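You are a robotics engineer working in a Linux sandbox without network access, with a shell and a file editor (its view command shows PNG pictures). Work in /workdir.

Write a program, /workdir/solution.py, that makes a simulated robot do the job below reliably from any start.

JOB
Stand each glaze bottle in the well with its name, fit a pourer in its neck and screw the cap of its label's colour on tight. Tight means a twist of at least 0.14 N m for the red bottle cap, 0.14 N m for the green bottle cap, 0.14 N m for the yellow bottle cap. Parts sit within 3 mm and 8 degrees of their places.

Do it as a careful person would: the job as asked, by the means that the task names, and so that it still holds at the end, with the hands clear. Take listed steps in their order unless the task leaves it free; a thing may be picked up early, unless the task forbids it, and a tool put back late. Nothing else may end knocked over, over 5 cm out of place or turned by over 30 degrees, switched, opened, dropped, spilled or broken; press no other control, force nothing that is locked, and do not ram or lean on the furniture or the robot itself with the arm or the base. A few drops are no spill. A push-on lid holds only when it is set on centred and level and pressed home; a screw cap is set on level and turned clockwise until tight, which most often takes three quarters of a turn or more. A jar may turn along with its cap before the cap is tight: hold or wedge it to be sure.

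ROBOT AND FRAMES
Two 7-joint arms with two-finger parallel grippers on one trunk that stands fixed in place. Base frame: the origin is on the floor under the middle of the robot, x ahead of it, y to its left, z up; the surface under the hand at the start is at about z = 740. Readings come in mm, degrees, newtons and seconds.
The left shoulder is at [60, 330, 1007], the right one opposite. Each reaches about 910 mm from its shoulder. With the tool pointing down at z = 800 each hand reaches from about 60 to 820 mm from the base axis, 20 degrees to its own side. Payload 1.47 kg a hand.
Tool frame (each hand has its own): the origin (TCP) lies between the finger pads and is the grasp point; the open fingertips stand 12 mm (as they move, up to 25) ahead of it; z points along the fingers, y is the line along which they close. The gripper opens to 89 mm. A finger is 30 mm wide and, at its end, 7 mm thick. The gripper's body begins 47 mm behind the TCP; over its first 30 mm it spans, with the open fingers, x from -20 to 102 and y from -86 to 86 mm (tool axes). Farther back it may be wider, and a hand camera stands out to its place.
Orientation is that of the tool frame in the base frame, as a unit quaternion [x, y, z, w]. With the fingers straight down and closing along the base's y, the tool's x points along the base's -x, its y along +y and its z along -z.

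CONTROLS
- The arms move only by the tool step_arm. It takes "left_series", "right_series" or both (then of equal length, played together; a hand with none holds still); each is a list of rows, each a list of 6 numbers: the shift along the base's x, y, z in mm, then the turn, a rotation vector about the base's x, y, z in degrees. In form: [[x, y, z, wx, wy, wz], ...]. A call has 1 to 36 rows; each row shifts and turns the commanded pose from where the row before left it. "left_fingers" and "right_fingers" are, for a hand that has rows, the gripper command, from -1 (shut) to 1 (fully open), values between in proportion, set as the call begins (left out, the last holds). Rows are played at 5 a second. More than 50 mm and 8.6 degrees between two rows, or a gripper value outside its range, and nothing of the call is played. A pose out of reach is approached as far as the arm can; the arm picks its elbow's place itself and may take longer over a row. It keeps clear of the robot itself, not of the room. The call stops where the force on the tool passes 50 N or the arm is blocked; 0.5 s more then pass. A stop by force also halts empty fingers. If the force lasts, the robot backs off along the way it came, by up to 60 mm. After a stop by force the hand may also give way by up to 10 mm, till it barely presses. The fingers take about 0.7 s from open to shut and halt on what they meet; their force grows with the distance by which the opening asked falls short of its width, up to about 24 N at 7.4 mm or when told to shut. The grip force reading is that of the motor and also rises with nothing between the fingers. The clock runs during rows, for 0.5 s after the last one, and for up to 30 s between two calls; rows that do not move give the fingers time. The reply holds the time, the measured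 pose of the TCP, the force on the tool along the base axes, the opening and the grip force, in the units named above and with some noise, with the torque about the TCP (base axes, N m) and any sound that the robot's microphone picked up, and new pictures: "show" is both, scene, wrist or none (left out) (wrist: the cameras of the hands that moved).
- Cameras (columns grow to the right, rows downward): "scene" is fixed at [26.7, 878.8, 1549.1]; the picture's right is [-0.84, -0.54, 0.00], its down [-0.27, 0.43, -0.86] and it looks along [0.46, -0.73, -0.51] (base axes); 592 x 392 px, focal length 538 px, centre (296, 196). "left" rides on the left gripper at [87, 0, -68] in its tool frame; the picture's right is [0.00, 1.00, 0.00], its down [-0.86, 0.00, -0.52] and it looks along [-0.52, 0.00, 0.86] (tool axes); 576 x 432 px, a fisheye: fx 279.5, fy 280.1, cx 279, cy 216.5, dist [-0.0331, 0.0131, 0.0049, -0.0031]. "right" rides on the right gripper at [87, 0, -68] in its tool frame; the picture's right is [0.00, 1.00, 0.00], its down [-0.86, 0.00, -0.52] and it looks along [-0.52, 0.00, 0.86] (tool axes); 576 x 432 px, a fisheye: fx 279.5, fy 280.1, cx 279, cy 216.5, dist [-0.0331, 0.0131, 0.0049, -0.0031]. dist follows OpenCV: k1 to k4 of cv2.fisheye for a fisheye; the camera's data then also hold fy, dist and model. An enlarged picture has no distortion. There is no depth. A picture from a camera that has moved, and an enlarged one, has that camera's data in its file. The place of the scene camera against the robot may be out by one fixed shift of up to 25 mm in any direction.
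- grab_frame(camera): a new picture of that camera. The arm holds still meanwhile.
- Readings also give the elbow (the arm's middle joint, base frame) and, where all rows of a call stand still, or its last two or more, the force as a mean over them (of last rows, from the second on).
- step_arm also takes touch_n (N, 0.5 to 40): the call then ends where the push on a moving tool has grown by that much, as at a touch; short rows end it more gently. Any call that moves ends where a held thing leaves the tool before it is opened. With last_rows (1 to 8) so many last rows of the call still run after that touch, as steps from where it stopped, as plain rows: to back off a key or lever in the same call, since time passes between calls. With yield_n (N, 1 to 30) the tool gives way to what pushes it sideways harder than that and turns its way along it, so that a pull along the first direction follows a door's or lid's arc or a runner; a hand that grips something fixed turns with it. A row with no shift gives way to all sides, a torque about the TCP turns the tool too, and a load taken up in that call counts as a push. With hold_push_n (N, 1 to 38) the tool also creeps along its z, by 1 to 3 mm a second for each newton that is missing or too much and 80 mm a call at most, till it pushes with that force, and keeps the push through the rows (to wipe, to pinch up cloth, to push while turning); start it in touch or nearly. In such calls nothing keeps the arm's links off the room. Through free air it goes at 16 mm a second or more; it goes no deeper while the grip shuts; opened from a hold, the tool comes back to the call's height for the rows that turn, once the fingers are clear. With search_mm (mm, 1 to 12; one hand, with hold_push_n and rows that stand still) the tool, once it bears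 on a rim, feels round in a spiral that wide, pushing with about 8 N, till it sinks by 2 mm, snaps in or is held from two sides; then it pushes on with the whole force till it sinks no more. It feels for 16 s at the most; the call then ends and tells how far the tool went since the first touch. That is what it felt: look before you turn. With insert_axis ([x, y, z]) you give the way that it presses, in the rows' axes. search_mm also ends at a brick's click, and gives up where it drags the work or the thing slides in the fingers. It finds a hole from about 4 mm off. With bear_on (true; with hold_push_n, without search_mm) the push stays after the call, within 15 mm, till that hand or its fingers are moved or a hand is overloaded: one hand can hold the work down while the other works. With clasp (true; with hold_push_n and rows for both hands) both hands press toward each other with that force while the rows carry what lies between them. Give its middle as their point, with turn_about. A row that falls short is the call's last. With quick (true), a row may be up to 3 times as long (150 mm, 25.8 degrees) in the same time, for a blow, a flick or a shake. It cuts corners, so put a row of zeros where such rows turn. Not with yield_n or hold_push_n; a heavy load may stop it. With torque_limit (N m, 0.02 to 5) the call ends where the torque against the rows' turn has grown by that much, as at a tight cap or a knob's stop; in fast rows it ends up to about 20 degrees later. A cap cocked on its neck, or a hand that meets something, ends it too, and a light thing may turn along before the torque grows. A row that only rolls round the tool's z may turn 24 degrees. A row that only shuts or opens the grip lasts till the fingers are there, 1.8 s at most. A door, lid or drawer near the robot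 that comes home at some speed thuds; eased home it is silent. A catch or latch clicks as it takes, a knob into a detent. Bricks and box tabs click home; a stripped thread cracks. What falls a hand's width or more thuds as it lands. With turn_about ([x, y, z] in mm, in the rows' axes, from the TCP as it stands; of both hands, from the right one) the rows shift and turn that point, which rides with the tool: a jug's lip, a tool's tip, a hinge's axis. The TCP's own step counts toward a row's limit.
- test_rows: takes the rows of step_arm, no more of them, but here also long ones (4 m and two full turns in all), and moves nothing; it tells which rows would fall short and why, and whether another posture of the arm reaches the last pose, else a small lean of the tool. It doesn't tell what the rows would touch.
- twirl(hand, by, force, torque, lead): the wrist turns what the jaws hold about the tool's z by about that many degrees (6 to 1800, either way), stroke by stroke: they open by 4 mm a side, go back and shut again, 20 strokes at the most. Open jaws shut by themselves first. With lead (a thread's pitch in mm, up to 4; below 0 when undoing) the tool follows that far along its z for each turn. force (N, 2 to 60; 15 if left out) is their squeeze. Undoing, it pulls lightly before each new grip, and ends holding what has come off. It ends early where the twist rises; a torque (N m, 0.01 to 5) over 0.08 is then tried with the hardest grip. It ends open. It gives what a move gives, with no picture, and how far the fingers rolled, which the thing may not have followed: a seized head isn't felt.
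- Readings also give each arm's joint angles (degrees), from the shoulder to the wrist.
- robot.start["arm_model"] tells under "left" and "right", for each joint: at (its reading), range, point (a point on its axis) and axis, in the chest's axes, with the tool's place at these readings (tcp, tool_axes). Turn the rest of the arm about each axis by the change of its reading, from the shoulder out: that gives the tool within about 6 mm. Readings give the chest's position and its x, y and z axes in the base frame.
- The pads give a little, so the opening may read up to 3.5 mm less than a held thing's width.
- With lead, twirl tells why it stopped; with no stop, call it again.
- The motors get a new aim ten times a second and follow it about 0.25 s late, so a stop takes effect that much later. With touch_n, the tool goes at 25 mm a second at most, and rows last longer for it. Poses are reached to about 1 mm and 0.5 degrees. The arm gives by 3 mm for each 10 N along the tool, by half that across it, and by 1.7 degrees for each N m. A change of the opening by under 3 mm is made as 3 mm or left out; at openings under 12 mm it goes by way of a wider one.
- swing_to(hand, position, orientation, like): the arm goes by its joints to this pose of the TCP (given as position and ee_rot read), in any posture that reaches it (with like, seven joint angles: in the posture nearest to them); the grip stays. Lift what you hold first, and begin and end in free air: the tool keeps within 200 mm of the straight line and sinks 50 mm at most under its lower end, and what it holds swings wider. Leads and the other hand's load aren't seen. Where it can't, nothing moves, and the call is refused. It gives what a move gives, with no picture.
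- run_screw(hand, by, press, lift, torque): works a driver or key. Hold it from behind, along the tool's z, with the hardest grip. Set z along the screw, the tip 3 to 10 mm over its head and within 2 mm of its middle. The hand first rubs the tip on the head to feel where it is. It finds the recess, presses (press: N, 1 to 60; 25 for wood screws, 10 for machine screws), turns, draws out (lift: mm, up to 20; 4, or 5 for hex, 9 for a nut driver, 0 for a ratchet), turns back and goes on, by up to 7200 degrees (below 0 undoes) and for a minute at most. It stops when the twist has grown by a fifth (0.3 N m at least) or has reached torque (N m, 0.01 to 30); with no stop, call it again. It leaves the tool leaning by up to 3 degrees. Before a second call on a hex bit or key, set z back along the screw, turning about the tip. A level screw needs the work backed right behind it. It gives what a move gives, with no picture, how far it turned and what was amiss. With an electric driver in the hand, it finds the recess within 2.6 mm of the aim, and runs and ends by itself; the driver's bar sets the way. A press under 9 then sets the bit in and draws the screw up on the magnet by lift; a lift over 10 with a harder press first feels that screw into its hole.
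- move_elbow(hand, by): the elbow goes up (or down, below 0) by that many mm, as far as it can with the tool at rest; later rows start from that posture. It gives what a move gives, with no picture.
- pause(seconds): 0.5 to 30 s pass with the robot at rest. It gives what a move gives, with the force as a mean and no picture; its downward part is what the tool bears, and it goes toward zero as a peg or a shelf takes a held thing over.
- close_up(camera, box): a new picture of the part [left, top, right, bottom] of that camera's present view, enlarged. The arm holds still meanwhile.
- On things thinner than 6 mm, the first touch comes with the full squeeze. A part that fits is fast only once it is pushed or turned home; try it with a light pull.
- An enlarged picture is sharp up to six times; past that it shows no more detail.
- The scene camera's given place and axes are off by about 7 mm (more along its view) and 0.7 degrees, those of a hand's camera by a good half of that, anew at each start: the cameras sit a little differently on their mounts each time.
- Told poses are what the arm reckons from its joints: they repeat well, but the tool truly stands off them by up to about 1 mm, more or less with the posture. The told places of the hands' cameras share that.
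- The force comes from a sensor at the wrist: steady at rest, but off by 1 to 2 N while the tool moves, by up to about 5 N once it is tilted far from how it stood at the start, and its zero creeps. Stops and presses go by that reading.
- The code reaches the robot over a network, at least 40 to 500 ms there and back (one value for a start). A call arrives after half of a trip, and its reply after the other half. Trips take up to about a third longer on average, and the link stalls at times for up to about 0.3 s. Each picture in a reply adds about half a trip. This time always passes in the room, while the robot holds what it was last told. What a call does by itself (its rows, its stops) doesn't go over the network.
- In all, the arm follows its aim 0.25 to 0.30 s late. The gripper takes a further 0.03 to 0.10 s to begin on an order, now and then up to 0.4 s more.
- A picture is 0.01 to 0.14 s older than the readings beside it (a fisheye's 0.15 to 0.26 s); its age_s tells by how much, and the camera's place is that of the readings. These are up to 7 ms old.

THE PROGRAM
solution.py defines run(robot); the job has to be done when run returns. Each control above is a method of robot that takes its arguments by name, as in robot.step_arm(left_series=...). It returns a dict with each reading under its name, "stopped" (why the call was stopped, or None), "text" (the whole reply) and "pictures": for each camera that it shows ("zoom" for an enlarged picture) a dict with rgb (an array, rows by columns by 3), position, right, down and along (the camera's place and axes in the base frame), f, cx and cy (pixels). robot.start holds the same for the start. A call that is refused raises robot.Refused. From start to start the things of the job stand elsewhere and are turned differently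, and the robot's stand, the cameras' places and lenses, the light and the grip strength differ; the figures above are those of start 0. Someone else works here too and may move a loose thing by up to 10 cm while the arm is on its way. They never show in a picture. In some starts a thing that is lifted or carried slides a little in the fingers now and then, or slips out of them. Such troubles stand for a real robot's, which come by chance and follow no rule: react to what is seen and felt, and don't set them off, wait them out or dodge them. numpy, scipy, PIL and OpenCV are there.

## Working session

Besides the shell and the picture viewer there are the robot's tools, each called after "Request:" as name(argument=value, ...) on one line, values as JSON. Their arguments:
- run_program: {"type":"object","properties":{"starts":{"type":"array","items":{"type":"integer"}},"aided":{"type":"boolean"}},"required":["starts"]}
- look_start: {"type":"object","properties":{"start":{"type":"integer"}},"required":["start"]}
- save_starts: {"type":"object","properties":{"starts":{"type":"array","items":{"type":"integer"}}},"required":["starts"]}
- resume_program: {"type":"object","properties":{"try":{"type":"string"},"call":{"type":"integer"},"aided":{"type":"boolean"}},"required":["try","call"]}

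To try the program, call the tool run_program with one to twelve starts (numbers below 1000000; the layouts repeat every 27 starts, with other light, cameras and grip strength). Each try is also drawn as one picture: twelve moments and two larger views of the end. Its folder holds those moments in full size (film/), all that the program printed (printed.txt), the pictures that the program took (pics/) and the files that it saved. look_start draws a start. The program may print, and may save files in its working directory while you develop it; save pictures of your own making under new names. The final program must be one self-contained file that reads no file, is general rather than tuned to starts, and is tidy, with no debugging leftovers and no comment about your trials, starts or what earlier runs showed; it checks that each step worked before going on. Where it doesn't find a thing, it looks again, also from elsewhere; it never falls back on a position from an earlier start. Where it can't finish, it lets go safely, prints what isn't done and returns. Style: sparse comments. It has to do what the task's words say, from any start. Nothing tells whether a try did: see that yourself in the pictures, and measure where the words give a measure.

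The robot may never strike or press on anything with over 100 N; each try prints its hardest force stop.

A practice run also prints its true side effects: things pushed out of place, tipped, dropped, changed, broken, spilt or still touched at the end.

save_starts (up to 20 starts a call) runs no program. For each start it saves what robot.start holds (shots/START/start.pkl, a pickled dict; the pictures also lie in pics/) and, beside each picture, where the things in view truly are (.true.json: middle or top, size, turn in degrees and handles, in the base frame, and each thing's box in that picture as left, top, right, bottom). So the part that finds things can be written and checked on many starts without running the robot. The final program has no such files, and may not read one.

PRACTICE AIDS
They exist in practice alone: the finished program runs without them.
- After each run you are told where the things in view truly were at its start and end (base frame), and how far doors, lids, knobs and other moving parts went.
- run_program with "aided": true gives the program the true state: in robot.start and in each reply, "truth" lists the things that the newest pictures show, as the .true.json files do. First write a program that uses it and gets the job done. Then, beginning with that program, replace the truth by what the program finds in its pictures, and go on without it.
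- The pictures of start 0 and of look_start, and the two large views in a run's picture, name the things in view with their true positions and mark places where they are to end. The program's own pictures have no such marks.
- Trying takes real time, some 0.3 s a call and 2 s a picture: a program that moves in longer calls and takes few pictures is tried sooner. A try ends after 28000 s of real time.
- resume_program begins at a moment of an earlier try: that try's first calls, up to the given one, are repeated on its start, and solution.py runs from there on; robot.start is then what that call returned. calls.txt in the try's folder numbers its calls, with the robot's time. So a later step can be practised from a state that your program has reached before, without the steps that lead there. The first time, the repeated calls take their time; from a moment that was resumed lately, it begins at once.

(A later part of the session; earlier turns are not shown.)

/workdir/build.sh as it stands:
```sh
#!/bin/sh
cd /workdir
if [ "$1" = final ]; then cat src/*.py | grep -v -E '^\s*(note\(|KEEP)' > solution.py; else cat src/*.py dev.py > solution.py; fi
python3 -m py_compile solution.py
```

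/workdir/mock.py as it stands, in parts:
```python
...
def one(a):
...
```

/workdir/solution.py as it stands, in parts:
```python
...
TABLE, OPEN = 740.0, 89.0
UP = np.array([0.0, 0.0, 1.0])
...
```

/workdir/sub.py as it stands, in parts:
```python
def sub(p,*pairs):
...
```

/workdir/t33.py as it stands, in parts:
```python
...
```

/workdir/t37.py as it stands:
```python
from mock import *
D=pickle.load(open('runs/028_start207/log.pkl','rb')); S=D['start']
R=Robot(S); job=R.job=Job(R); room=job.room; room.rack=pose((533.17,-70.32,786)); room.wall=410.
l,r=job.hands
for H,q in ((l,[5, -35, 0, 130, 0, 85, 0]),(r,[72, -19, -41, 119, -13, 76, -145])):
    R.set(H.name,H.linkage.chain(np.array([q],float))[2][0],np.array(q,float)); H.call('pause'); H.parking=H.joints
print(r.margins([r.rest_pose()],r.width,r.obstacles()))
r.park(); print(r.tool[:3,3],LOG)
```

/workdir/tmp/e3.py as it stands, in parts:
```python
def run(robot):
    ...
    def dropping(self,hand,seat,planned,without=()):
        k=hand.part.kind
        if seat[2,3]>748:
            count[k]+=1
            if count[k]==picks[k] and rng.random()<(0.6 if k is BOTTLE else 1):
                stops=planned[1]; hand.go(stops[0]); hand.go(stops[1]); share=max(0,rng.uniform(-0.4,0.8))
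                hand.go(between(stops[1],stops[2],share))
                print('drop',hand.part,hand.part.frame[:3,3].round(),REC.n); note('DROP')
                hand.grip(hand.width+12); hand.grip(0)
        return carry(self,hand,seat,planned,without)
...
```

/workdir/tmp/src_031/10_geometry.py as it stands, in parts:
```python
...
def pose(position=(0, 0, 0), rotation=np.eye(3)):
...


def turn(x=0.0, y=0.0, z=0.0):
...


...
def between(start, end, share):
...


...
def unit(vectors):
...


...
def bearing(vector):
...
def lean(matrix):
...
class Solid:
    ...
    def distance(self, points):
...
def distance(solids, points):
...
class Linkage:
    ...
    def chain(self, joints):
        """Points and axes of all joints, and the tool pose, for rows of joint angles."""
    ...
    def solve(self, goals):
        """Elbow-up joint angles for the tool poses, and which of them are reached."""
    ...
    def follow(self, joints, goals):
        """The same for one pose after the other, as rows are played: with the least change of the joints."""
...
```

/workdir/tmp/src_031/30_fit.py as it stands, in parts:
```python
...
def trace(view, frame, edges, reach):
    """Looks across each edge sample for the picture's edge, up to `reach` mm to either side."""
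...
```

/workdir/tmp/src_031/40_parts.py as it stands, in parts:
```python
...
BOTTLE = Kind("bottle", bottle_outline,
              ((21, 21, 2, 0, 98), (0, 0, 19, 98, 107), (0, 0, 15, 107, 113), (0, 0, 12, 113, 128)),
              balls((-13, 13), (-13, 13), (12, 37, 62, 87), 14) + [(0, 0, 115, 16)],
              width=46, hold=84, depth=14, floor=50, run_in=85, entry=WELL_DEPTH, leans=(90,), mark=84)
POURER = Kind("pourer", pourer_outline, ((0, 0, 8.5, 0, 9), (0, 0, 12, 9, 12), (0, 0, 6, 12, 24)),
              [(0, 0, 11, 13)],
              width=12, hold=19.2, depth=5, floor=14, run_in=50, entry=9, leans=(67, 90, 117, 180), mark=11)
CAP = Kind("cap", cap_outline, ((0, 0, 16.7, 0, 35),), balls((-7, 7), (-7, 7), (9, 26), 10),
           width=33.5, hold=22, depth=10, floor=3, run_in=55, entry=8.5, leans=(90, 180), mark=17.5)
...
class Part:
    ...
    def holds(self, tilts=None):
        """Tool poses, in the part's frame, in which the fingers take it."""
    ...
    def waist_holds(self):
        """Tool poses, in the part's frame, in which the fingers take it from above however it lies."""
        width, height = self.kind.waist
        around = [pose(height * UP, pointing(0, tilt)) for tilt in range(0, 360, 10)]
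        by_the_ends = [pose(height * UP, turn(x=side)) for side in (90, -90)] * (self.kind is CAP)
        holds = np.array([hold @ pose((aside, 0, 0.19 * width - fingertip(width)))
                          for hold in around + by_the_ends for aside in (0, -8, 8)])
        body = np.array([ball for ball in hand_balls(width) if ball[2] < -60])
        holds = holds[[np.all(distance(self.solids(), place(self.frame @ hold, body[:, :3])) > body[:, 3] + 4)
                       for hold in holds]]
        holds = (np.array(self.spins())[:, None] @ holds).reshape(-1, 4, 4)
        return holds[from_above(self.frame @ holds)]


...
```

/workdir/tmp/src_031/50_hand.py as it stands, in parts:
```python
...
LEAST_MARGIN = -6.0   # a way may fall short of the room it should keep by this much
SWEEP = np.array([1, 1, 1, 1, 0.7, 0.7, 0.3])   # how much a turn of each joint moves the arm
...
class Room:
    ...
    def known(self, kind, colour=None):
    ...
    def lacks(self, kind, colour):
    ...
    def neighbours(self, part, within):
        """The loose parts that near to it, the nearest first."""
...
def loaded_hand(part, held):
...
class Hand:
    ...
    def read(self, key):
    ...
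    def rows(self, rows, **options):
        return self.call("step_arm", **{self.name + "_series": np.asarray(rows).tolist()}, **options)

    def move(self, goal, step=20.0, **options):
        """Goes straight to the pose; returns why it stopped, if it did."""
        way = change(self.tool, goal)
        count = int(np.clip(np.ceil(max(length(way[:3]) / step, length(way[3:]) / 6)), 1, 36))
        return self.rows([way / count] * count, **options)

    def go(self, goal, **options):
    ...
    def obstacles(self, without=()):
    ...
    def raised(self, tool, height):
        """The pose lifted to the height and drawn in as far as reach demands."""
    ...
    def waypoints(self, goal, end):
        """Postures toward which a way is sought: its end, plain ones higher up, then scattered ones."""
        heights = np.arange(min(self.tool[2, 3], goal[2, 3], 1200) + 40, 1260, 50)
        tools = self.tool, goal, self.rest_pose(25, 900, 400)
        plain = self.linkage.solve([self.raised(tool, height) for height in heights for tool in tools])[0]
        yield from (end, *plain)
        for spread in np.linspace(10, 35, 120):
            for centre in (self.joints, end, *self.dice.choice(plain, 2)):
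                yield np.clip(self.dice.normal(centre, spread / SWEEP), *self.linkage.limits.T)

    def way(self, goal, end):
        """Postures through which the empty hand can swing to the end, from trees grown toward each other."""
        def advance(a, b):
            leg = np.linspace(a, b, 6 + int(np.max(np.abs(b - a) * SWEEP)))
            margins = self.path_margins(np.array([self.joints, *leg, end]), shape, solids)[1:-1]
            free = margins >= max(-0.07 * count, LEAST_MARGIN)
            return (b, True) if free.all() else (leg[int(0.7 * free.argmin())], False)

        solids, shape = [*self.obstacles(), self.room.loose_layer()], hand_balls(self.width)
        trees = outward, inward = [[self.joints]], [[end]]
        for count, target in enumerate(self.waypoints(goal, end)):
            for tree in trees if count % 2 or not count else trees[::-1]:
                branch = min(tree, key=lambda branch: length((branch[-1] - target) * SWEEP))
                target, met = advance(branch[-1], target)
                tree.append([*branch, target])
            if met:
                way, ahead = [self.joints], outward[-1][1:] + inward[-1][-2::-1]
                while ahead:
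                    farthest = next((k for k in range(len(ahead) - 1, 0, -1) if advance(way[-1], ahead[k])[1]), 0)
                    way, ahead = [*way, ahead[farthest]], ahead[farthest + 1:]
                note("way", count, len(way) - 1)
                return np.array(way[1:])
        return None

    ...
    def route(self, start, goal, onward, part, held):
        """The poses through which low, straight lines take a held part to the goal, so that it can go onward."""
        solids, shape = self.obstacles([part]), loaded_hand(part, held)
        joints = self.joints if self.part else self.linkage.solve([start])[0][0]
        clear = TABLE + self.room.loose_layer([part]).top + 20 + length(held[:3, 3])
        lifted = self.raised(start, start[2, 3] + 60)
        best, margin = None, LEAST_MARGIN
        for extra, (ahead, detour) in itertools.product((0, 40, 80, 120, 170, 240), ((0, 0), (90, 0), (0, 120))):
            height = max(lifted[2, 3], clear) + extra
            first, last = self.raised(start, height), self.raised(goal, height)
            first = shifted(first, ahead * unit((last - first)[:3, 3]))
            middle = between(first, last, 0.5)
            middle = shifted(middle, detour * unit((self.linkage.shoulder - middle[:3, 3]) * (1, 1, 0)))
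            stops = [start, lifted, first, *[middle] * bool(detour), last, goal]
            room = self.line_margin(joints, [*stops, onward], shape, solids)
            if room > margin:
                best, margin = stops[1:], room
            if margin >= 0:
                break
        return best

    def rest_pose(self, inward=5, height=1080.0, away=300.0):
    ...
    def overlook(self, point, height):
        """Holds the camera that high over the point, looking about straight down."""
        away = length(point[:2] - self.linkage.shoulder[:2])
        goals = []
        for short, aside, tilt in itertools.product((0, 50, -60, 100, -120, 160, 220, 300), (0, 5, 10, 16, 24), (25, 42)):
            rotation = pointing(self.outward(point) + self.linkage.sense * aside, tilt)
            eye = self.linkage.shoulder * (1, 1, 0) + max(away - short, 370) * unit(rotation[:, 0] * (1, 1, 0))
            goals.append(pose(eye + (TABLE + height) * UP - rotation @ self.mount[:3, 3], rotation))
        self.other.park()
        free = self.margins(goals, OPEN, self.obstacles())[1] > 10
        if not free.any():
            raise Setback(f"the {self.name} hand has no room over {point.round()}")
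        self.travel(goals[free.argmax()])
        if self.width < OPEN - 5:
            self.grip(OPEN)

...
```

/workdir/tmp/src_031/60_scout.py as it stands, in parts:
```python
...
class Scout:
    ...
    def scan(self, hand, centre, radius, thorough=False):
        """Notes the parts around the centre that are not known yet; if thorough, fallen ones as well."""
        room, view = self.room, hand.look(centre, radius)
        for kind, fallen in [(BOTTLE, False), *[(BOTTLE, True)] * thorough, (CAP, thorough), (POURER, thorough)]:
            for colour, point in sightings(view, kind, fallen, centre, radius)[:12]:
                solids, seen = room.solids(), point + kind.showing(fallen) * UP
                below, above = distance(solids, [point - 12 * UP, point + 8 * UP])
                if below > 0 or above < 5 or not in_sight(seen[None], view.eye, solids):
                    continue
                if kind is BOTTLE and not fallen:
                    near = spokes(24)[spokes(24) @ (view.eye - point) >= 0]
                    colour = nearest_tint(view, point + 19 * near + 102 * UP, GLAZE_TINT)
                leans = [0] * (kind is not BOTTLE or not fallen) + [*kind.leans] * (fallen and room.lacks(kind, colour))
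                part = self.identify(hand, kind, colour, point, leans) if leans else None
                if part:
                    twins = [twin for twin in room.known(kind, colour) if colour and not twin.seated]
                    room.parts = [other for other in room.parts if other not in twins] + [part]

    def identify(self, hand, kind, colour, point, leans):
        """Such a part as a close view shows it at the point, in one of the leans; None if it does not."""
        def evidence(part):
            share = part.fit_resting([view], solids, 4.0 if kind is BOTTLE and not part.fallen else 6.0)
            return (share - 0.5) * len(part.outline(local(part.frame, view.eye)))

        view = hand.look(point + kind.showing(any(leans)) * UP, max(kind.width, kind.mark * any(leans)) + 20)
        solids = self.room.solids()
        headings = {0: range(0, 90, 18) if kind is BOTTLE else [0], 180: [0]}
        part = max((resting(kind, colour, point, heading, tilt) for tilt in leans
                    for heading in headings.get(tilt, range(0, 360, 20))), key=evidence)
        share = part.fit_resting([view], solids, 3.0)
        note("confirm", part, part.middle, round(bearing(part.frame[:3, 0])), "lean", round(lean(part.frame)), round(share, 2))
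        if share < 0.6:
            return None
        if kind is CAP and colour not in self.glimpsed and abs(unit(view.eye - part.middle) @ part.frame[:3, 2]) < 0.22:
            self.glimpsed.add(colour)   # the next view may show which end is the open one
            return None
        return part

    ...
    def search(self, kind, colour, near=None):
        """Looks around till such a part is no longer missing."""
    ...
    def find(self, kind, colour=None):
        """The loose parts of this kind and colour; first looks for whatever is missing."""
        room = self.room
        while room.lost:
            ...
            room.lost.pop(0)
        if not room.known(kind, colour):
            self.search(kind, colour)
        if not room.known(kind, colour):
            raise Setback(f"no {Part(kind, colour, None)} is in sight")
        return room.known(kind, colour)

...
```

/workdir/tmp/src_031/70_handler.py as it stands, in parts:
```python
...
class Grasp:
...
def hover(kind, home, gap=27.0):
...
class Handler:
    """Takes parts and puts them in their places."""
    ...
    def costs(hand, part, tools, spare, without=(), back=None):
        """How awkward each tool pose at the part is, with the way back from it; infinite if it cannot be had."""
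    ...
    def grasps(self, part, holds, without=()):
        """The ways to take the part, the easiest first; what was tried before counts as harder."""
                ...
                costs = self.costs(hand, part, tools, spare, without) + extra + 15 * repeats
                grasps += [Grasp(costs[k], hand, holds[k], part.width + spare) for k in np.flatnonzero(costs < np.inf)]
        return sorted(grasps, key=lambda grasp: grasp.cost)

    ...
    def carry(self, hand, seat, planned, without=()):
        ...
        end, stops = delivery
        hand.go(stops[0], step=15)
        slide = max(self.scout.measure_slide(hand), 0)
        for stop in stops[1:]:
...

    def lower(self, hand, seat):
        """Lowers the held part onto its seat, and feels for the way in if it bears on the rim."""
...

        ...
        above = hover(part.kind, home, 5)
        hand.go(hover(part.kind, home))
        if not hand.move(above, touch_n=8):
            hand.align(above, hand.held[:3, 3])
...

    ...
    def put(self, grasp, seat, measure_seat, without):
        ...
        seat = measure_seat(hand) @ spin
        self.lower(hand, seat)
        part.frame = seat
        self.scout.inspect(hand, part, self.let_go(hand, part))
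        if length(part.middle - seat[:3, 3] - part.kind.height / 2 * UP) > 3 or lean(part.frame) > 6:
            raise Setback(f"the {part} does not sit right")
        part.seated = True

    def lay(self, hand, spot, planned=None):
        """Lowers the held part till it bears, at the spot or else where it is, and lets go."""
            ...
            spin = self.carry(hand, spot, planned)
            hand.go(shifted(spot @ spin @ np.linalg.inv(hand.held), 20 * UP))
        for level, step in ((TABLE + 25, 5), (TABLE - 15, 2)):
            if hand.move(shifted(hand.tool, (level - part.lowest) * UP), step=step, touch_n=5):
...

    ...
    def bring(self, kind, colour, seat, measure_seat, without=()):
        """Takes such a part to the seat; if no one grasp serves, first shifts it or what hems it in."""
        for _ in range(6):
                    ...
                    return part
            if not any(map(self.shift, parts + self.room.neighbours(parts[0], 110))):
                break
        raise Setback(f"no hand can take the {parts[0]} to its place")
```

Request:
run_program(starts=[0,7,14,21], aided=true)

```text
start 0: the program ran to its end; ended at 1697 s after 945 calls; force stops 0; side effects: none; picture: runs/032_start0/film.png
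truly, at the start (base frame, mm): cherry glaze bottle middle [606.0, 185.0, 804.0], turned -16.0 degrees; white pourer middle [699.0, -72.0, 752.0], turned -61.0 degrees; apple glaze bottle middle [419.0, -77.0, 804.0], turned 162.0 degrees; white pourer middle [712.0, -209.0, 752.0], turned -163.0 degrees; chilli glaze bottle middle [712.0, -137.0, 804.0], turned -55.0 degrees; white pourer middle [525.0, -323.0, 752.0], turned 59.0 degrees; red bottle cap middle [636.0, -312.0, 757.0], turned -153.0 degrees; green bottle cap middle [785.0, -327.0, 757.0], turned 59.0 degrees; yellow bottle cap middle [624.0, -162.0, 757.0], turned 22.0 degrees
truly, at the end (base frame, mm): cherry glaze bottle middle [525.0, 16.0, 816.0], turned 180.0 degrees; white pourer middle [526.0, -64.0, 883.0], turned -44.0 degrees; apple glaze bottle middle [525.0, -65.0, 816.0], turned 2.0 degrees; white pourer middle [525.0, 16.0, 883.0], turned -135.0 degrees; chilli glaze bottle middle [525.0, -145.0, 816.0], turned -88.0 degrees; white pourer middle [524.0, -145.0, 883.0], turned 16.0 degrees; red bottle cap middle [525.0, 16.0, 883.0], turned 162.0 degrees; green bottle cap middle [525.0, -65.0, 883.0], turned -142.0 degrees; yellow bottle cap middle [525.0, -145.0, 883.0], turned -20.0 degrees; ripe cherry middle [533.0, 388.0, 754.0], turned -115.0 degrees; ripe cherry middle [533.0, 441.0, 754.0], turned 178.0 degrees; ripe cherry middle [587.0, 390.0, 754.0], turned 44.0 degrees; ripe cherry middle [534.0, 493.0, 754.0], turned 111.0 degrees; shallow cherry dish middle [560.0, 440.0, 746.0], turned -90.0 degrees; ripe cherry middle [587.0, 439.0, 754.0], turned -23.0 degrees; ripe cherry middle [585.0, 490.0, 754.0], turned -90.0 degrees
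drop yellow bottle [531. -26. 798.] 90
chilli: the yellow bottle left the fingers
apple: no hand can take the green bottle to its place
cherry: no hand can take the red bottle to its place
no drop no room
drop green cap [ 488. -105.  794.] 806
apple: the green cap left the fingers

start 7: the program ran to its end; ended at 1400 s after 726 calls; force stops 0; side effects: none; picture: runs/032_start7/film.png
truly, at the start (base frame, mm): cherry glaze bottle middle [575.0, 153.0, 804.0], turned 5.0 degrees; white pourer middle [719.0, -156.0, 752.0], turned 107.0 degrees; apple glaze bottle middle [690.0, 78.0, 804.0], turned 141.0 degrees; white pourer middle [455.0, -169.0, 752.0], turned -142.0 degrees; chilli glaze bottle middle [786.0, 31.0, 804.0], turned 164.0 degrees; white pourer middle [784.0, -247.0, 752.0], turned -152.0 degrees; red bottle cap middle [661.0, -277.0, 757.0], turned -179.0 degrees; green bottle cap middle [572.0, -342.0, 757.0], turned -108.0 degrees; yellow bottle cap middle [703.0, -82.0, 757.0], turned -40.0 degrees; ripe cherry middle [583.0, 388.0, 754.0], turned -115.0 degrees; ripe cherry middle [637.0, 390.0, 754.0], turned 44.0 degrees; ripe cherry middle [583.0, 441.0, 754.0], turned 178.0 degrees; shallow cherry dish middle [610.0, 440.0, 746.0], turned -90.0 degrees; ripe cherry middle [637.0, 439.0, 754.0], turned -23.0 degrees; brass thumb nut middle [723.0, 352.0, 759.0], turned -90.0 degrees
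truly, at the end (base frame, mm): cherry glaze bottle middle [575.0, 15.0, 816.0], turned 1.0 degrees; white pourer middle [575.0, -146.0, 883.0], turned 137.0 degrees; apple glaze bottle middle [575.0, -65.0, 816.0], turned 2.0 degrees; white pourer middle [575.0, 15.0, 883.0], turned -128.0 degrees; chilli glaze bottle middle [575.0, -145.0, 816.0], turned 91.0 degrees; white pourer middle [574.0, -65.0, 883.0], turned -136.0 degrees; red bottle cap middle [575.0, 15.0, 883.0], turned -134.0 degrees; green bottle cap middle [575.0, -65.0, 883.0], turned -30.0 degrees; yellow bottle cap middle [575.0, -145.0, 883.0], turned -38.0 degrees; ripe cherry middle [583.0, 388.0, 754.0], turned -115.0 degrees; ripe cherry middle [583.0, 441.0, 754.0], turned 178.0 degrees; ripe cherry middle [637.0, 390.0, 754.0], turned 44.0 degrees; ripe cherry middle [584.0, 493.0, 754.0], turned 111.0 degrees; shallow cherry dish middle [610.0, 440.0, 746.0], turned -90.0 degrees; ripe cherry middle [637.0, 439.0, 754.0], turned -23.0 degrees
drop yellow bottle [ 576. -106.  798.] 88
chilli: the yellow bottle left the fingers
apple: no hand can take the green bottle to its place
drop white pourer [ 540. -106.  795.] 506
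apple: the white pourer left the fingers
no drop stopped in row 6 (right hand): the force on the tool changed by as much as was asked; the commanded pose now lies on the row's line, as far along as the tool got

start 14: the program ran to its end; ended at 1786 s after 902 calls; force stops 1, the hardest at 79 N; side effects: none; picture: runs/032_start14/film.png
truly, at the start (base frame, mm): cherry glaze bottle middle [663.0, 109.0, 804.0], turned 56.0 degrees; white pourer middle [717.0, 31.0, 752.0], turned 132.0 degrees; apple glaze bottle middle [640.0, -117.0, 804.0], turned -49.0 degrees; white pourer middle [441.0, -163.0, 752.0], turned -135.0 degrees; chilli glaze bottle middle [478.0, 181.0, 804.0], turned -138.0 degrees; white pourer middle [568.0, -419.0, 752.0], turned 99.0 degrees; red bottle cap middle [407.0, -366.0, 757.0], turned -66.0 degrees; green bottle cap middle [348.0, -160.0, 757.0], turned 23.0 degrees; yellow bottle cap middle [651.0, -196.0, 757.0], turned -29.0 degrees; ripe cherry middle [533.0, 338.0, 754.0], turned -115.0 degrees; ripe cherry middle [587.0, 340.0, 754.0], turned 44.0 degrees; ripe cherry middle [533.0, 391.0, 754.0], turned 178.0 degrees; brass thumb nut middle [673.0, 302.0, 759.0], turned -90.0 degrees; shallow cherry dish middle [560.0, 390.0, 746.0], turned -90.0 degrees; ripe cherry middle [587.0, 389.0, 754.0], turned -23.0 degrees; brass thumb nut middle [673.0, 354.0, 759.0], turned -90.0 degrees
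truly, at the end (base frame, mm): cherry glaze bottle middle [524.0, -35.0, 816.0], turned 91.0 degrees; white pourer middle [525.0, -114.0, 883.0], turned 117.0 degrees; apple glaze bottle middle [525.0, -114.0, 816.0], turned -89.0 degrees; white pourer middle [525.0, -34.0, 883.0], turned -14.0 degrees; chilli glaze bottle middle [525.0, -194.0, 816.0], turned 180.0 degrees; white pourer middle [526.0, -194.0, 883.0], turned 54.0 degrees; red bottle cap middle [524.0, -35.0, 883.0], turned -36.0 degrees; green bottle cap middle [525.0, -114.0, 883.0], turned 0.0 degrees; yellow bottle cap middle [525.0, -194.0, 883.0], turned -59.0 degrees; ripe cherry middle [533.0, 338.0, 754.0], turned -115.0 degrees; ripe cherry middle [533.0, 391.0, 754.0], turned 178.0 degrees; ripe cherry middle [534.0, 443.0, 754.0], turned 111.0 degrees; ripe cherry middle [587.0, 340.0, 754.0], turned 44.0 degrees; shallow cherry dish middle [560.0, 390.0, 746.0], turned -90.0 degrees; ripe cherry middle [587.0, 389.0, 754.0], turned -23.0 degrees; ripe cherry middle [585.0, 440.0, 754.0], turned -90.0 degrees
drop yellow bottle [ 533. -154.  798.] 86
chilli: the yellow bottle left the fingers
apple: no hand can take the green bottle to its place
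no drop stopped in row 6 (left hand): the force on the tool changed by as much as was asked; the commanded pose now lies on the row's line, as far along as the tool got
no drop stopped in row 6 (right hand): the force on the tool changed by as much as was asked; the commanded pose now lies on the row's line, as far along as the tool got
apple: stopped in row 4 (right hand): the force on the tool passed its limit at 79 N (the readings are from after the stop); the commanded pose is now the measured one
apple: no hand can take the green cap to its place

start 21: the program ran to its end; ended at 1156 s after 609 calls; force stops 0; side effects: none; picture: runs/032_start21/film.png
truly, at the start (base frame, mm): cherry glaze bottle middle [785.0, 157.0, 804.0], turned 93.0 degrees; white pourer middle [525.0, -165.0, 752.0], turned -83.0 degrees; apple glaze bottle middle [563.0, 121.0, 804.0], turned 140.0 degrees; white pourer middle [780.0, -69.0, 752.0], turned -5.0 degrees; chilli glaze bottle middle [683.0, 40.0, 804.0], turned -60.0 degrees; white pourer middle [666.0, -331.0, 752.0], turned 86.0 degrees; red bottle cap middle [521.0, -368.0, 757.0], turned 124.0 degrees; green bottle cap middle [723.0, -97.0, 757.0], turned -61.0 degrees; yellow bottle cap middle [637.0, -435.0, 757.0], turned 15.0 degrees
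truly, at the end (base frame, mm): cherry glaze bottle middle [625.0, -35.0, 816.0], turned 92.0 degrees; white pourer middle [625.0, -196.0, 883.0], turned -8.0 degrees; apple glaze bottle middle [625.0, -115.0, 816.0], turned -179.0 degrees; white pourer middle [625.0, -35.0, 883.0], turned -2.0 degrees; chilli glaze bottle middle [625.0, -196.0, 816.0], turned -89.0 degrees; white pourer middle [625.0, -114.0, 883.0], turned 101.0 degrees; red bottle cap middle [625.0, -35.0, 883.0], turned 111.0 degrees; green bottle cap middle [625.0, -115.0, 883.0], turned 45.0 degrees; yellow bottle cap middle [625.0, -196.0, 883.0], turned 120.0 degrees; ripe cherry middle [633.0, 338.0, 754.0], turned -115.0 degrees; ripe cherry middle [633.0, 390.0, 754.0], turned 178.0 degrees; ripe cherry middle [634.0, 443.0, 754.0], turned 111.0 degrees
drop yellow bottle [ 626. -154.  798.] 88
chilli: the yellow bottle left the fingers
apple: the green bottle left the fingers
no drop stopped in row 6 (right hand): the force on the tool changed by as much as was asked; the commanded pose now lies on the row's line, as far along as the tool got
no drop no room
```

```bash
cd /workdir && grep -v -E "close_up|pause" runs/032_start14/trace.txt | grep -B12 -A12 -m1 "79 N" | sed 's/step_arm/st/; s/{} //; s/the force on the tool changed.*/TOUCH/' | tr -s ' ' | cut -c1-210; grep -E "# (grasp|RELAY|SETBACK|DROP|STEP)" runs/032_start14/trace.txt | head -16 | cut -c1-100
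```

```text
603 st r {'touch_n': 6} 1132.6 [348.7, -159.4, 807.9] F [-0.9, 0.3, -0.6] M [-0.06, -0.16, 0.01] w 56.1 q [44, -8, -14, 156, -3, 32, 3] 
 # locate green cap 1.0 [ 348.11 -159.01 740.53] [ 0.02 -0.1 -0. ]
606 st r {'touch_n': 6} 1136.2 [348.1, -158.7, 776.8] F [-1.1, 0.3, -0.8] M [-0.08, -0.18, 0.01] w 56.1 q [44, -2, -13, 157, -2, 24, 2] 
 # locate green cap 1.0 [ 347.95 -159.09 740.08] [-0.16 -0.08 -0. ]
609 st r {'right_fingers': -1.0} 1139.3 [347.9, -158.9, 776.5] F [-0.9, 0.1, -0.7] M [-0.05, -0.14, 0.01] w 33.2 q [44, -2, -13, 157, -2, 24, 2] 
610 st r 1141.8 [348.2, -158.8, 836.8] F [-0.9, 0.0, -0.9] M [-0.04, -0.15, 0.01] w 33.2 q [42, -13, -12, 155, -5, 38, 4] 
 # slide green cap 0.7 [-0. 0.25 0.08]
613 st r 1145.5 [347.2, -159.3, 957.3] F [-0.8, 0.1, -1.1] M [-0.04, -0.14, 0.01] w 33.2 q [43, -27, -11, 144, -6, 62, 6] 
614 st r 1151.1 [627.8, -89.0, 957.0] F [-0.7, -0.2, -1.1] M [0.0, -0.11, 0.01] w 33.2 q [35, 31, -16, 78, 9, 73, -150] 
615 st r 1152.2 [630.2, -89.1, 924.4] F [-1.1, 0.5, -0.5] M [-0.09, -0.19, 0.01] w 33.2 q [34, 32, -16, 81, 9, 68, -150] 
 # slide green cap 0.69 [-0.01 -0.01 -0.07]
618 st r {'touch_n': 5} 1159.6 [564.4, -73.4, 836.4] F [-0.7, 1.1, -0.6] M [-0.04, -0.13, -0.01] w 33.2 q [40, 28, -15, 103, 9, 51, -147] stopped in row 6 (right hand): TOUCH
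620 st r 1166.8 [564.8, -79.3, 842.5] F [3.6, 3.6, -1.9] M [0.0, -0.19, 0.02] w 33.2 q [41, 25, -16, 107, 11, 47, -134] stops so far: 1, the hardest at 79 N stopped in row 4 (right hand): the force on the tool 
 # SETBACK stopped in row 4 (right hand): the force on the tool passed its limit at 79 N (the readings are from after the stop); the commanded pose is now the measured one
622 st r {'touch_n': 5} 1188.2 [565.0, -79.5, 839.5] F [2.1, 1.8, -0.9] M [-0.01, -0.09, 0.03] w 33.2 q [41, 25, -16, 107, 10, 46, -134] stops so far: 1, the hardest at 79 N stopped in row 3 (right hand): TOUCH
623 st r {'right_fingers': 0.0674157303370786} 1189.5 [566.7, -76.8, 840.6] F [11.4, 8.4, -3.9] M [0.05, -0.1, 0.12] w 44.9 q [41, 25, -16, 107, 11, 46, -135] stops so far: 1, the hardest at 79 N
626 st r 1192.3 [560.1, -82.7, 894.3] F [-0.6, 0.0, -0.2] M [-0.02, -0.11, 0.02] w 47.3 q [41, 20, -16, 106, 8, 53, -133] stops so far: 1, the hardest at 79 N
 # STEP screw its cap on green
 # way 7 2
627 swing_to r 1194.1 [559.7, -82.9, 1035.1] F [-1.0, 0.0, -0.5] M [-0.04, -0.16, 0.01] w 47.3 q [39, 14, -16, 90, 5, 74, -130] stops so far: 1, the hardest at 79 N
628 swing_to r 1197.6 [522.8, -104.8, 1045.7] F [-0.5, -0.7, 0.1] M [0.07, -0.09, 0.03] w 47.3 q [39, -11, -13, 125, -4, 41, 2] stops so far: 1, the hardest at 79 N
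629 st r {'right_fingers': 1.0} 1199.2 [522.9, -104.7, 1045.5] F [-0.5, -0.6, 0.2] M [0.06, -0.07, 0.03] w 88.4 q [39, -11, -13, 125, -4, 41, 2] stops so far: 1, the hardest at 79 N
 # confirm green cap [624.07 -90.96 756.8 ] 177 lean 89 0.98
 # way 0 1
633 swing_to r 1204.0 [358.6, -304.1, 1080.3] F [-0.8, 0.1, -0.7] M [-0.04, -0.12, 0.02] w 88.4 q [24, -36, -13, 130, -8, 86, 8] stops so far: 1, the hardest at 79 N
   # STEP stand it in its well yellow
   # grasp yellow bottle [478.61 181.38] right 4 1 tilt 0 open 68
   # DROP
   # SETBACK the yellow bottle left the fingers
   # STEP stand it in its well green
   # grasp green bottle [ 639.46 -116.57] right 2 2 tilt 0 open 68
   # RELAY [364.85 -14.5 ] 0 0
   # grasp green bottle [365.77 -13.59] left 2 2 tilt 0 open 68
   # RELAY [344.83   5.47] 0 0
   # grasp green bottle [344.72   5.58] right 2 2 tilt 0 open 68
   # RELAY [344.83   5.47] 0 0
   # grasp green bottle [345.31   5.65] left 2 2 tilt 0 open 68
   # RELAY [344.83   5.47] 0 0
   # grasp green bottle [345.36   5.65] left 5 2 tilt 0 open 68
   # RELAY [344.83   5.47] 0 0
   # grasp green bottle [346.1    5.23] left 17 2 tilt 0 open 68
```

```bash
cd /workdir && python3 - <<'E'
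import glob,collections
C=collections.Counter(); lo=[]
for f in sorted(glob.glob('runs/*/trace.txt')):
    if int(f[5:8])<24: continue
    seen=[]
    for l in open(f):
        w=l.split()
        if w[:2]==['#','STEP']: break
        if w[:2]==['#','confirm'] and float(w[-1])>=.6: seen.append((w[2],w[3])); lo.append((float(w[-1]),w[3]))
    C[(len({s for s in seen if s[1]=='bottle'}),seen.count(('white','pourer')),len({s for s in seen if s[1]=='cap'}))]+=1
    if seen.count(('white','pourer'))!=3 or len(set(seen))!=7: print(f)
print(C,[sorted(x for x,k in lo if k==kk)[:6] for kk in('bottle','pourer','cap')])
E
```

```text
runs/026_start0/trace.txt
runs/027_start21/trace.txt
runs/027_start22/trace.txt
runs/027_start7/trace.txt
Counter({(3, 3, 3): 59, (3, 5, 3): 2, (3, 4, 3): 2}) [[0.78, 0.8, 0.8, 0.81, 0.82, 0.84], [0.67, 0.68, 0.69, 0.7, 0.7, 0.71], [0.8, 0.8, 0.8, 0.8, 0.81, 0.85]]
```

```bash
cd /workdir && cat > tmp/p.py <<'E'
from sub import sub
sub('70_handler.py','''        hand.go(hover(part.kind, home))
''','''        hand.go(hover(part.kind, home), touch_n=10)
''','''np.linalg.inv(hand.held), 20 * UP))
''','''np.linalg.inv(hand.held), 20 * UP), touch_n=10)
''','''        hand.go(stops[0], step=15)
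''','''        hand.go(stops[0])
''','''        self.lower(hand, seat)
        part.frame = seat
''','''        try:
            self.lower(hand, seat)
        except Setback:
            if hand.part:
                raise
            self.room.parts.append(part)   # it may have dropped into its place
        part.frame = seat
''','''            if not any(map(self.shift, parts + self.room.neighbours(parts[0], 110))):
''','''            strays = [part for part in self.room.parts if not part.seated and part.lowest > TABLE + 8]
            if not any(map(self.shift, strays + parts + self.room.neighbours(parts[0], 110))):
''','first shifts it or what hems it in.','first shifts it or what is in the way.')
sub('50_hand.py','def move(self, goal, step=20.0','def move(self, goal, step=15.0')
sub('60_scout.py','''        if not room.known(kind, colour):
            self.search(kind, colour)
''','''        self.search(kind, colour)
''')
E
PYTHONPATH=. python3 tmp/p.py; ./build.sh final; wc -l solution.py; awk 'length>118{print FILENAME": "FNR": "length}' solution.py; python3 -m pyflakes solution.py 2>&1 | head; python3 - <<'E'
import ast,re,collections
s=open('/workdir/solution.py').read(); t=ast.parse(s)
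names=collections.Counter(re.findall(r'[A-Za-z_]\w*',s))
for n in ast.walk(t):
    if isinstance(n,(ast.FunctionDef,ast.ClassDef)):
        uses=sum(isinstance(m,ast.Name) and m.id==n.name or isinstance(m,ast.Attribute) and m.attr==n.name for m in ast.walk(t))
        if not uses and not n.name.startswith('__'): print('unused def',n.name)
    if isinstance(n,(ast.FunctionDef,ast.Module)):
        st={m.id for m in ast.walk(n) if isinstance(m,ast.Name) and isinstance(m.ctx,ast.Store)}|({a.arg for a in n.args.args} if isinstance(n,ast.FunctionDef) else set())
        ld={m.id for m in ast.walk(n) if isinstance(m,ast.Name) and isinstance(m.ctx,ast.Load)}|{m.attr for m in ast.walk(n) if isinstance(m,ast.Attribute) and isinstance(n,ast.Module)}
        if st-ld-{'_','self'}: print(getattr(n,'name','module'),st-ld-{'_','self'})
st={m.attr for m in ast.walk(t) if isinstance(m,ast.Attribute) and isinstance(m.ctx,ast.Store)}; ld={m.attr for m in ast.walk(t) if isinstance(m,ast.Attribute) and isinstance(m.ctx,ast.Load)}; print(st-ld)
E
```

```text
1631 solution.py
solution.py: 1029: 122
solution.py: 1140: 120
solution.py: 1160: 120
solution.py: 1304: 119
python3.13: No module named pyflakes
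pourer_outline {'colour'}
unused def run
set()
```

```bash
cd /workdir && cat > tmp/p.py <<'E'
from sub import sub
sub('50_hand.py','''        tools = self.tool, goal, self.rest_pose(25, 900, 400)
''','''        tools = goal, self.tool, self.rest_pose(25, 900, 300), self.rest_pose(25, 900, 440)
''','for tree in trees if count % 2 or not count else trees[::-1]:','for tree in (inward, outward) if count % 2 else (outward, inward):',
'        trees = outward, inward = ','        outward, inward = ',
'''        goals = []
        for short, aside, tilt in itertools.product((0, 50, -60, 100, -120, 160, 220, 300), (0, 5, 10, 16, 24), (25, 42)):
''','''        shortfalls, goals = (0, 50, -60, 100, -120, 160, 220, 300), []
        for short, aside, tilt in itertools.product(shortfalls, (0, 5, 10, 16, 24), (25, 42)):
''','''            stops = [start, lifted, first, *[middle] * bool(detour), last, goal]
''','''            stops = [start, lifted, first, middle, last, goal] if detour else [start, lifted, first, last, goal]
''')
sub('60_scout.py','''        for kind, fallen in [(BOTTLE, False), *[(BOTTLE, True)] * thorough, (CAP, thorough), (POURER, thorough)]:
''','''        sought = [(BOTTLE, False), (CAP, thorough), (POURER, thorough)]
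        if thorough:
            sought.insert(1, (BOTTLE, True))
        for kind, fallen in sought:
''','''                leans = [0] * (kind is not BOTTLE or not fallen) + [*kind.leans] * (fallen and room.lacks(kind, colour))
''','''                leans = [] if kind is BOTTLE and fallen else [0]
                if fallen and room.lacks(kind, colour):
                    leans += kind.leans
''','''        if kind is CAP and colour not in self.glimpsed and abs(unit(view.eye - part.middle) @ part.frame[:3, 2]) < 0.22:
''','''        broadside = abs(unit(view.eye - part.middle) @ part.frame[:3, 2]) < 0.22
        if kind is CAP and broadside and colour not in self.glimpsed:
''')
sub('70_handler.py','''                grasps += [Grasp(costs[k], hand, holds[k], part.width + spare) for k in np.flatnonzero(costs < np.inf)]
''','''                grasps += [Grasp(cost, hand, hold, part.width + spare)
                           for cost, hold in zip(costs, holds) if np.isfinite(cost)]
''')
sub('40_parts.py','''        by_the_ends = [pose(height * UP, turn(x=side)) for side in (90, -90)] * (self.kind is CAP)
''','''        by_the_ends = [pose(height * UP, turn(x=side)) for side in (90, -90) if self.kind is CAP]
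''')
E
PYTHONPATH=. python3 tmp/p.py; python3 t33.py | grep -- '->'; python3 t37.py | tail -1; time timeout 500 python3 mock.py "[0]" 2>&1 | cut -c1-400
```

```text
  -> [ 359. -304. 1080.] [('way', 53, 2)] 2.1066293716430664
  -> [ 359. -304. 1080.] [('way', 313, 3)] 16.029732704162598
  -> [ 359.  304. 1080.] [('way', 65, 2)] 3.432203531265259
  -> [ 359. -304. 1080.] [('way', 182, 3), ('wide', 90, 55, array([ 44.,  -6.,  14., 140.,   3., 158., 140.]), array([ 26., -36., -14., 129.,  -8.,  86.,   9.]))] 6.742141962051392
  -> [ 359. -304. 1080.] [('way', 247, 2)] 15.709368467330933
[ 359. -304. 1080.] [('way', 22, 3)]
multiprocessing.pool.RemoteTraceback: 
"""
Traceback (most recent call last):
  File "/workdir/mock.py", line 93, in one
    out=play(job)
  File "/workdir/mock.py", line 73, in play
    try: job.survey(); job.work()
                       ~~~~~~~~^^
  File "<string>", line 1635, in work
  File "<string>", line 1581, in stand_bottle
  File "<string>", line 1531, in bring
  File "<string>", line 1203, in find
  File "/workdir/mock.py", line 40, in search
    p=s.room.lost[0]; p.fallen=lean(p.frame)>10; p.frame=shifted(p.frame,(TABLE-p.lowest)*UP)
      ~~~~~~~~~~~^^^
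IndexError: list index out of range
"""

The above exception was the direct cause of the following exception:

Traceback (most recent call last):
  File "/workdir/mock.py", line 98, in <module>
    for r in mp.Pool(os.cpu_count()).imap(one,[(n,s) for s in seeds for n in ns]):
             ~~~~~~~~~~~~~~~~~~~~~~~~~~~~^^^^^^^^^^^^^^^^^^^^^^^^^^^^^^^^^^^^^^^^
IndexError: list index out of range
real	0m1.400s
user	0m2.109s
sys	0m0.068s
```

```bash
cd /workdir && cat > tmp/p.py <<'E'
from sub import sub
sub('50_hand.py','''        for spread in np.linspace(10, 35, 120):
            for centre in (self.joints, end, *self.dice.choice(plain, 2)):
                yield np.clip(self.dice.normal(centre, spread / SWEEP), *self.linkage.limits.T)
''','''        for spread in np.linspace(10, 30, 200):
            centres = [self.joints, end, *self.dice.choice(plain, 2)]
            scattered = np.clip(self.dice.normal(centres, spread / SWEEP), *self.linkage.limits.T)
            tools = self.linkage.chain(scattered)[2]
            yield from scattered[(tools[:, 2, 2] < -0.6) & (tools[:, 0, 3] > 200)]   # fingers down, in front
''')
s=open('mock.py').read(); s=s.replace("    p=s.room.lost[0];","    if not s.room.lacks(kind,colour): return\n    p=s.room.lost[0];"); open('mock.py','w').write(s)
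E
PYTHONPATH=. python3 tmp/p.py; python3 t33.py | grep -- '->'; python3 t37.py | tail -1; python3 mock.py "[0,-3,5,-4]" > tmp/mock.txt 2>&1; cut -c1-330 tmp/mock.txt
```

```text
  -> [ 359. -304. 1080.] [('way', 177, 3)] 5.821455717086792
  -> [ 359. -304. 1080.] [('way', 315, 3)] 15.556380033493042
  -> [ 359.  304. 1080.] [('way', 92, 2), ('wide', 208, 0, array([122.,  62., -62., 117., -23.,  15., 106.]), array([  5., -47., -18., 111.,   1.,  65., -55.]))] 4.058574914932251
  -> [ 359. -304. 1080.] [('way', 376, 4)] 13.23926568031311
  -> [ 359. -304. 1080.] [('way', 183, 3)] 9.46802306175232
[ 359. -304. 1080.] [('way', 22, 3)]
Still running in the background as job /tmp/bash_jobs.1000/2c79a6702535 (pid 8878).
```

```bash
cd /workdir; cut -c1-330 tmp/mock.txt; ps aux | grep mock.py | head -3 | cut -c1-80
```

```text
17 0  31 0 36 [('way', 63, 1)] False
3 -3 white pourer lean 67 head 109 [ 653. -279.] rel [ 128. -164.] 37 1 45 [('way', 218, 2)] False
5 -3 green bottle lean 90 head -97 [494.   9.] rel [-81. 125.] 27 2 55 [] False
6 -3 green cap lean 90 head -20 [ 698. -114.] rel [123. -49.] 30 2 54 [] False
8 -3 white pourer lean 117 head 162 [ 683. -227.] rel [107. -61.] 31 2 59 [('way', 85, 3)] False
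9 -3 white pourer lean 67 head -134 [ 530. -388.] rel [ -47. -274.] 32 2 43 [] False
11 -3 white pourer lean 67 head -13 [ 769. -562.] rel [ 244. -347.] 714 0 6 ['cherry: no hand can take the white pourer to its place'] True
15 -3 white pourer lean 180 head -90 [ 536. -121.] rel [-88.  -7.] 37 3 51 [] False
16 -3 red bottle lean 90 head -72 [730. 238.] rel [154. 304.] 33 2 55 [] False
17 -3 white pourer lean 180 head 115 [598. -78.] rel [ 73. -13.] 47 3 81 [('way', 73, 2)] False
18 -3 white pourer lean 180 head 177 [ 516. -412.] rel [  -9. -348.] 59 3 59 [] False
21 -3 white pourer lean 117 head -36 [ 775. -108.] rel [150.   7.] 34 3 64 [] False
23 -3 green cap lean 90 head -16 [ 546. -570.] rel [ -29. -355.] 27 2 56 [] False
24 -3 yellow bottle lean 90 head -7 [683.  89.] rel [108. 154.] 29 2 54 [] False
4 5 green cap [ 923. -382.] rel [ 348. -317.] 461 0 31 ['apple: no hand can take the green cap to its place'] True
17 5 white pourer [ 592. -391.] rel [  67. -327.] 25 0 35 [('way', 63, 1)] False
```

```bash
cd /workdir && cat > t40.py <<'E'
from mock import *
import functools; pr=functools.partial(print,file=sys.__stdout__)
def shift(s,part):
    g=s.grasps(part,part.waist_holds() if part.fallen else part.holds())
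    pr(part,part.middle,len(g),[(x.hand.name[0],round(x.cost),round(180-lean(part.frame@x.hold)),round(bearing((part.frame@x.hold)[:3,2]))) for x in g[:8]], s.room.leaflet[:3,3],s.room.rack[:3,3])
    for x in g[:3]:
        h=x.hand; T=part.frame@x.hold; L=h.raised(T,T[2,3]+60); q=h.linkage.solve([T])[0][0]
        solids,shape=h.obstacles([part]),loaded_hand(part,np.linalg.inv(x.hold))
        path,ok=h.linkage.follow(q,[between(T,L,u) for u in np.linspace(0,1,6)]); C,r=h.linkage.shape(path,shape)
        pr(T[:3,3],L[:3,3],path[0],path[-1],ok.all(),*[(k,int((y.distance(C)-r).min(0).argmin()),(y.distance(C)-r).min(1)) for k,y in enumerate(solids) if (y.distance(C)-r).min()<12])
    raise SystemExit
Handler.shift=shift
one((int(sys.argv[1]),int(sys.argv[2])))
E
python3 t40.py 4 5; python3 t40.py 11 -3
```

```text
green cap [ 923. -382.  758.] 2 [('r', 58, 58, -15), ('r', 70, 58, -15)] [822. -40. 740.] [575. -65. 786.]
[ 911. -379.  770.] [ 911. -379.  830.] [ 11.  82. -30.  53.   9.  -6.  27.] [ 12.  72. -27.  61.   7.  -5.  24.] True (0, 132, array([ 7., 19., 31., 43., 55., 67.])) (5, 8, array([19., 21., 23., 23., 14.,  6.]))
[ 911. -379.  770.] [ 911. -379.  830.] [ 11.  82. -30.  53.   9.  -6.  27.] [ 12.  72. -27.  61.   7.  -5.  24.] True (0, 132, array([ 7., 19., 31., 43., 55., 67.])) (5, 8, array([19., 21., 23., 23., 14.,  6.]))
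white pourer [ 769. -562.  753.] 4 [('r', 57, 33, -13), ('r', 60, 33, -13), ('r', 62, 33, -13), ('r', 65, 33, -13)] [ 766. -208.  740.] [ 525. -215.  786.]
[ 763. -560.  773.] [ 763. -560.  833.] [-11.  52.  -6.  87.  33.  10. -32.] [ -9.  45. -11.  88.  31.  16. -29.] True (0, 130, array([ 7., 19., 31., 43., 55., 67.])) (5, 9, array([23., 18., 14.,  6., -1., -5.]))
[ 763. -560.  773.] [ 763. -560.  833.] [-11.  52.  -6.  87.  33.  10. -32.] [ -9.  45. -11.  88.  31.  16. -29.] True (0, 130, array([ 7., 19., 31., 43., 55., 67.])) (5, 9, array([23., 18., 14.,  6., -1., -5.]))
[ 763. -560.  773.] [ 763. -560.  833.] [-11.  52.  -6.  86.  33.  10. 148.] [ -9.  45. -11.  88.  31.  16. 151.] True (0, 130, array([ 7., 19., 31., 43., 55., 67.])) (5, 9, array([23., 18., 14.,  6., -1., -5.]))
```

```bash
cd /workdir && cat > tmp/p.py <<'E'
from sub import sub
sub('50_hand.py','''        lifted = self.raised(start, start[2, 3] + 60)
        best, margin = None, LEAST_MARGIN
        for extra, (ahead, detour) in itertools.product((0, 40, 80, 120, 170, 240), ((0, 0), (90, 0), (0, 120))):
''','''        courses = (60, 0, 0), (60, 90, 0), (60, 0, 120), (20, 90, 0)
        best, margin = None, LEAST_MARGIN
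        for extra, (lift, ahead, detour) in itertools.product((0, 40, 80, 120, 170, 240), courses):
            lifted = self.raised(start, start[2, 3] + lift)
''')
E
PYTHONPATH=. python3 tmp/p.py; timeout 250 python3 mock.py "[5]" "[4]"; timeout 250 python3 mock.py "[-3]" "[11]"; tail -n +17 tmp/mock.txt | cut -c1-300
```

```text
1 runs, seconds [37. 37.]
11 -3 white pourer lean 67 head -13 [ 769. -562.] rel [ 244. -347.] 41 2 82 [] False
1 runs, seconds [41. 41.]
0 -4 green cap lean 90 head 56 [ 768. -311.] rel [ 243. -246.] 57 2 60 [] False
2 -4 red cap lean 90 head 132 [ 643. -325.] rel [  68. -160.] 40 2 54 [] False
3 -4 white pourer lean 67 head 113 [ 651. -367.] rel [ 126. -252.] 46 1 45 [('way', 160, 2)] False
```

```bash
cd /workdir && ./build.sh
```

```text
(no output)
```

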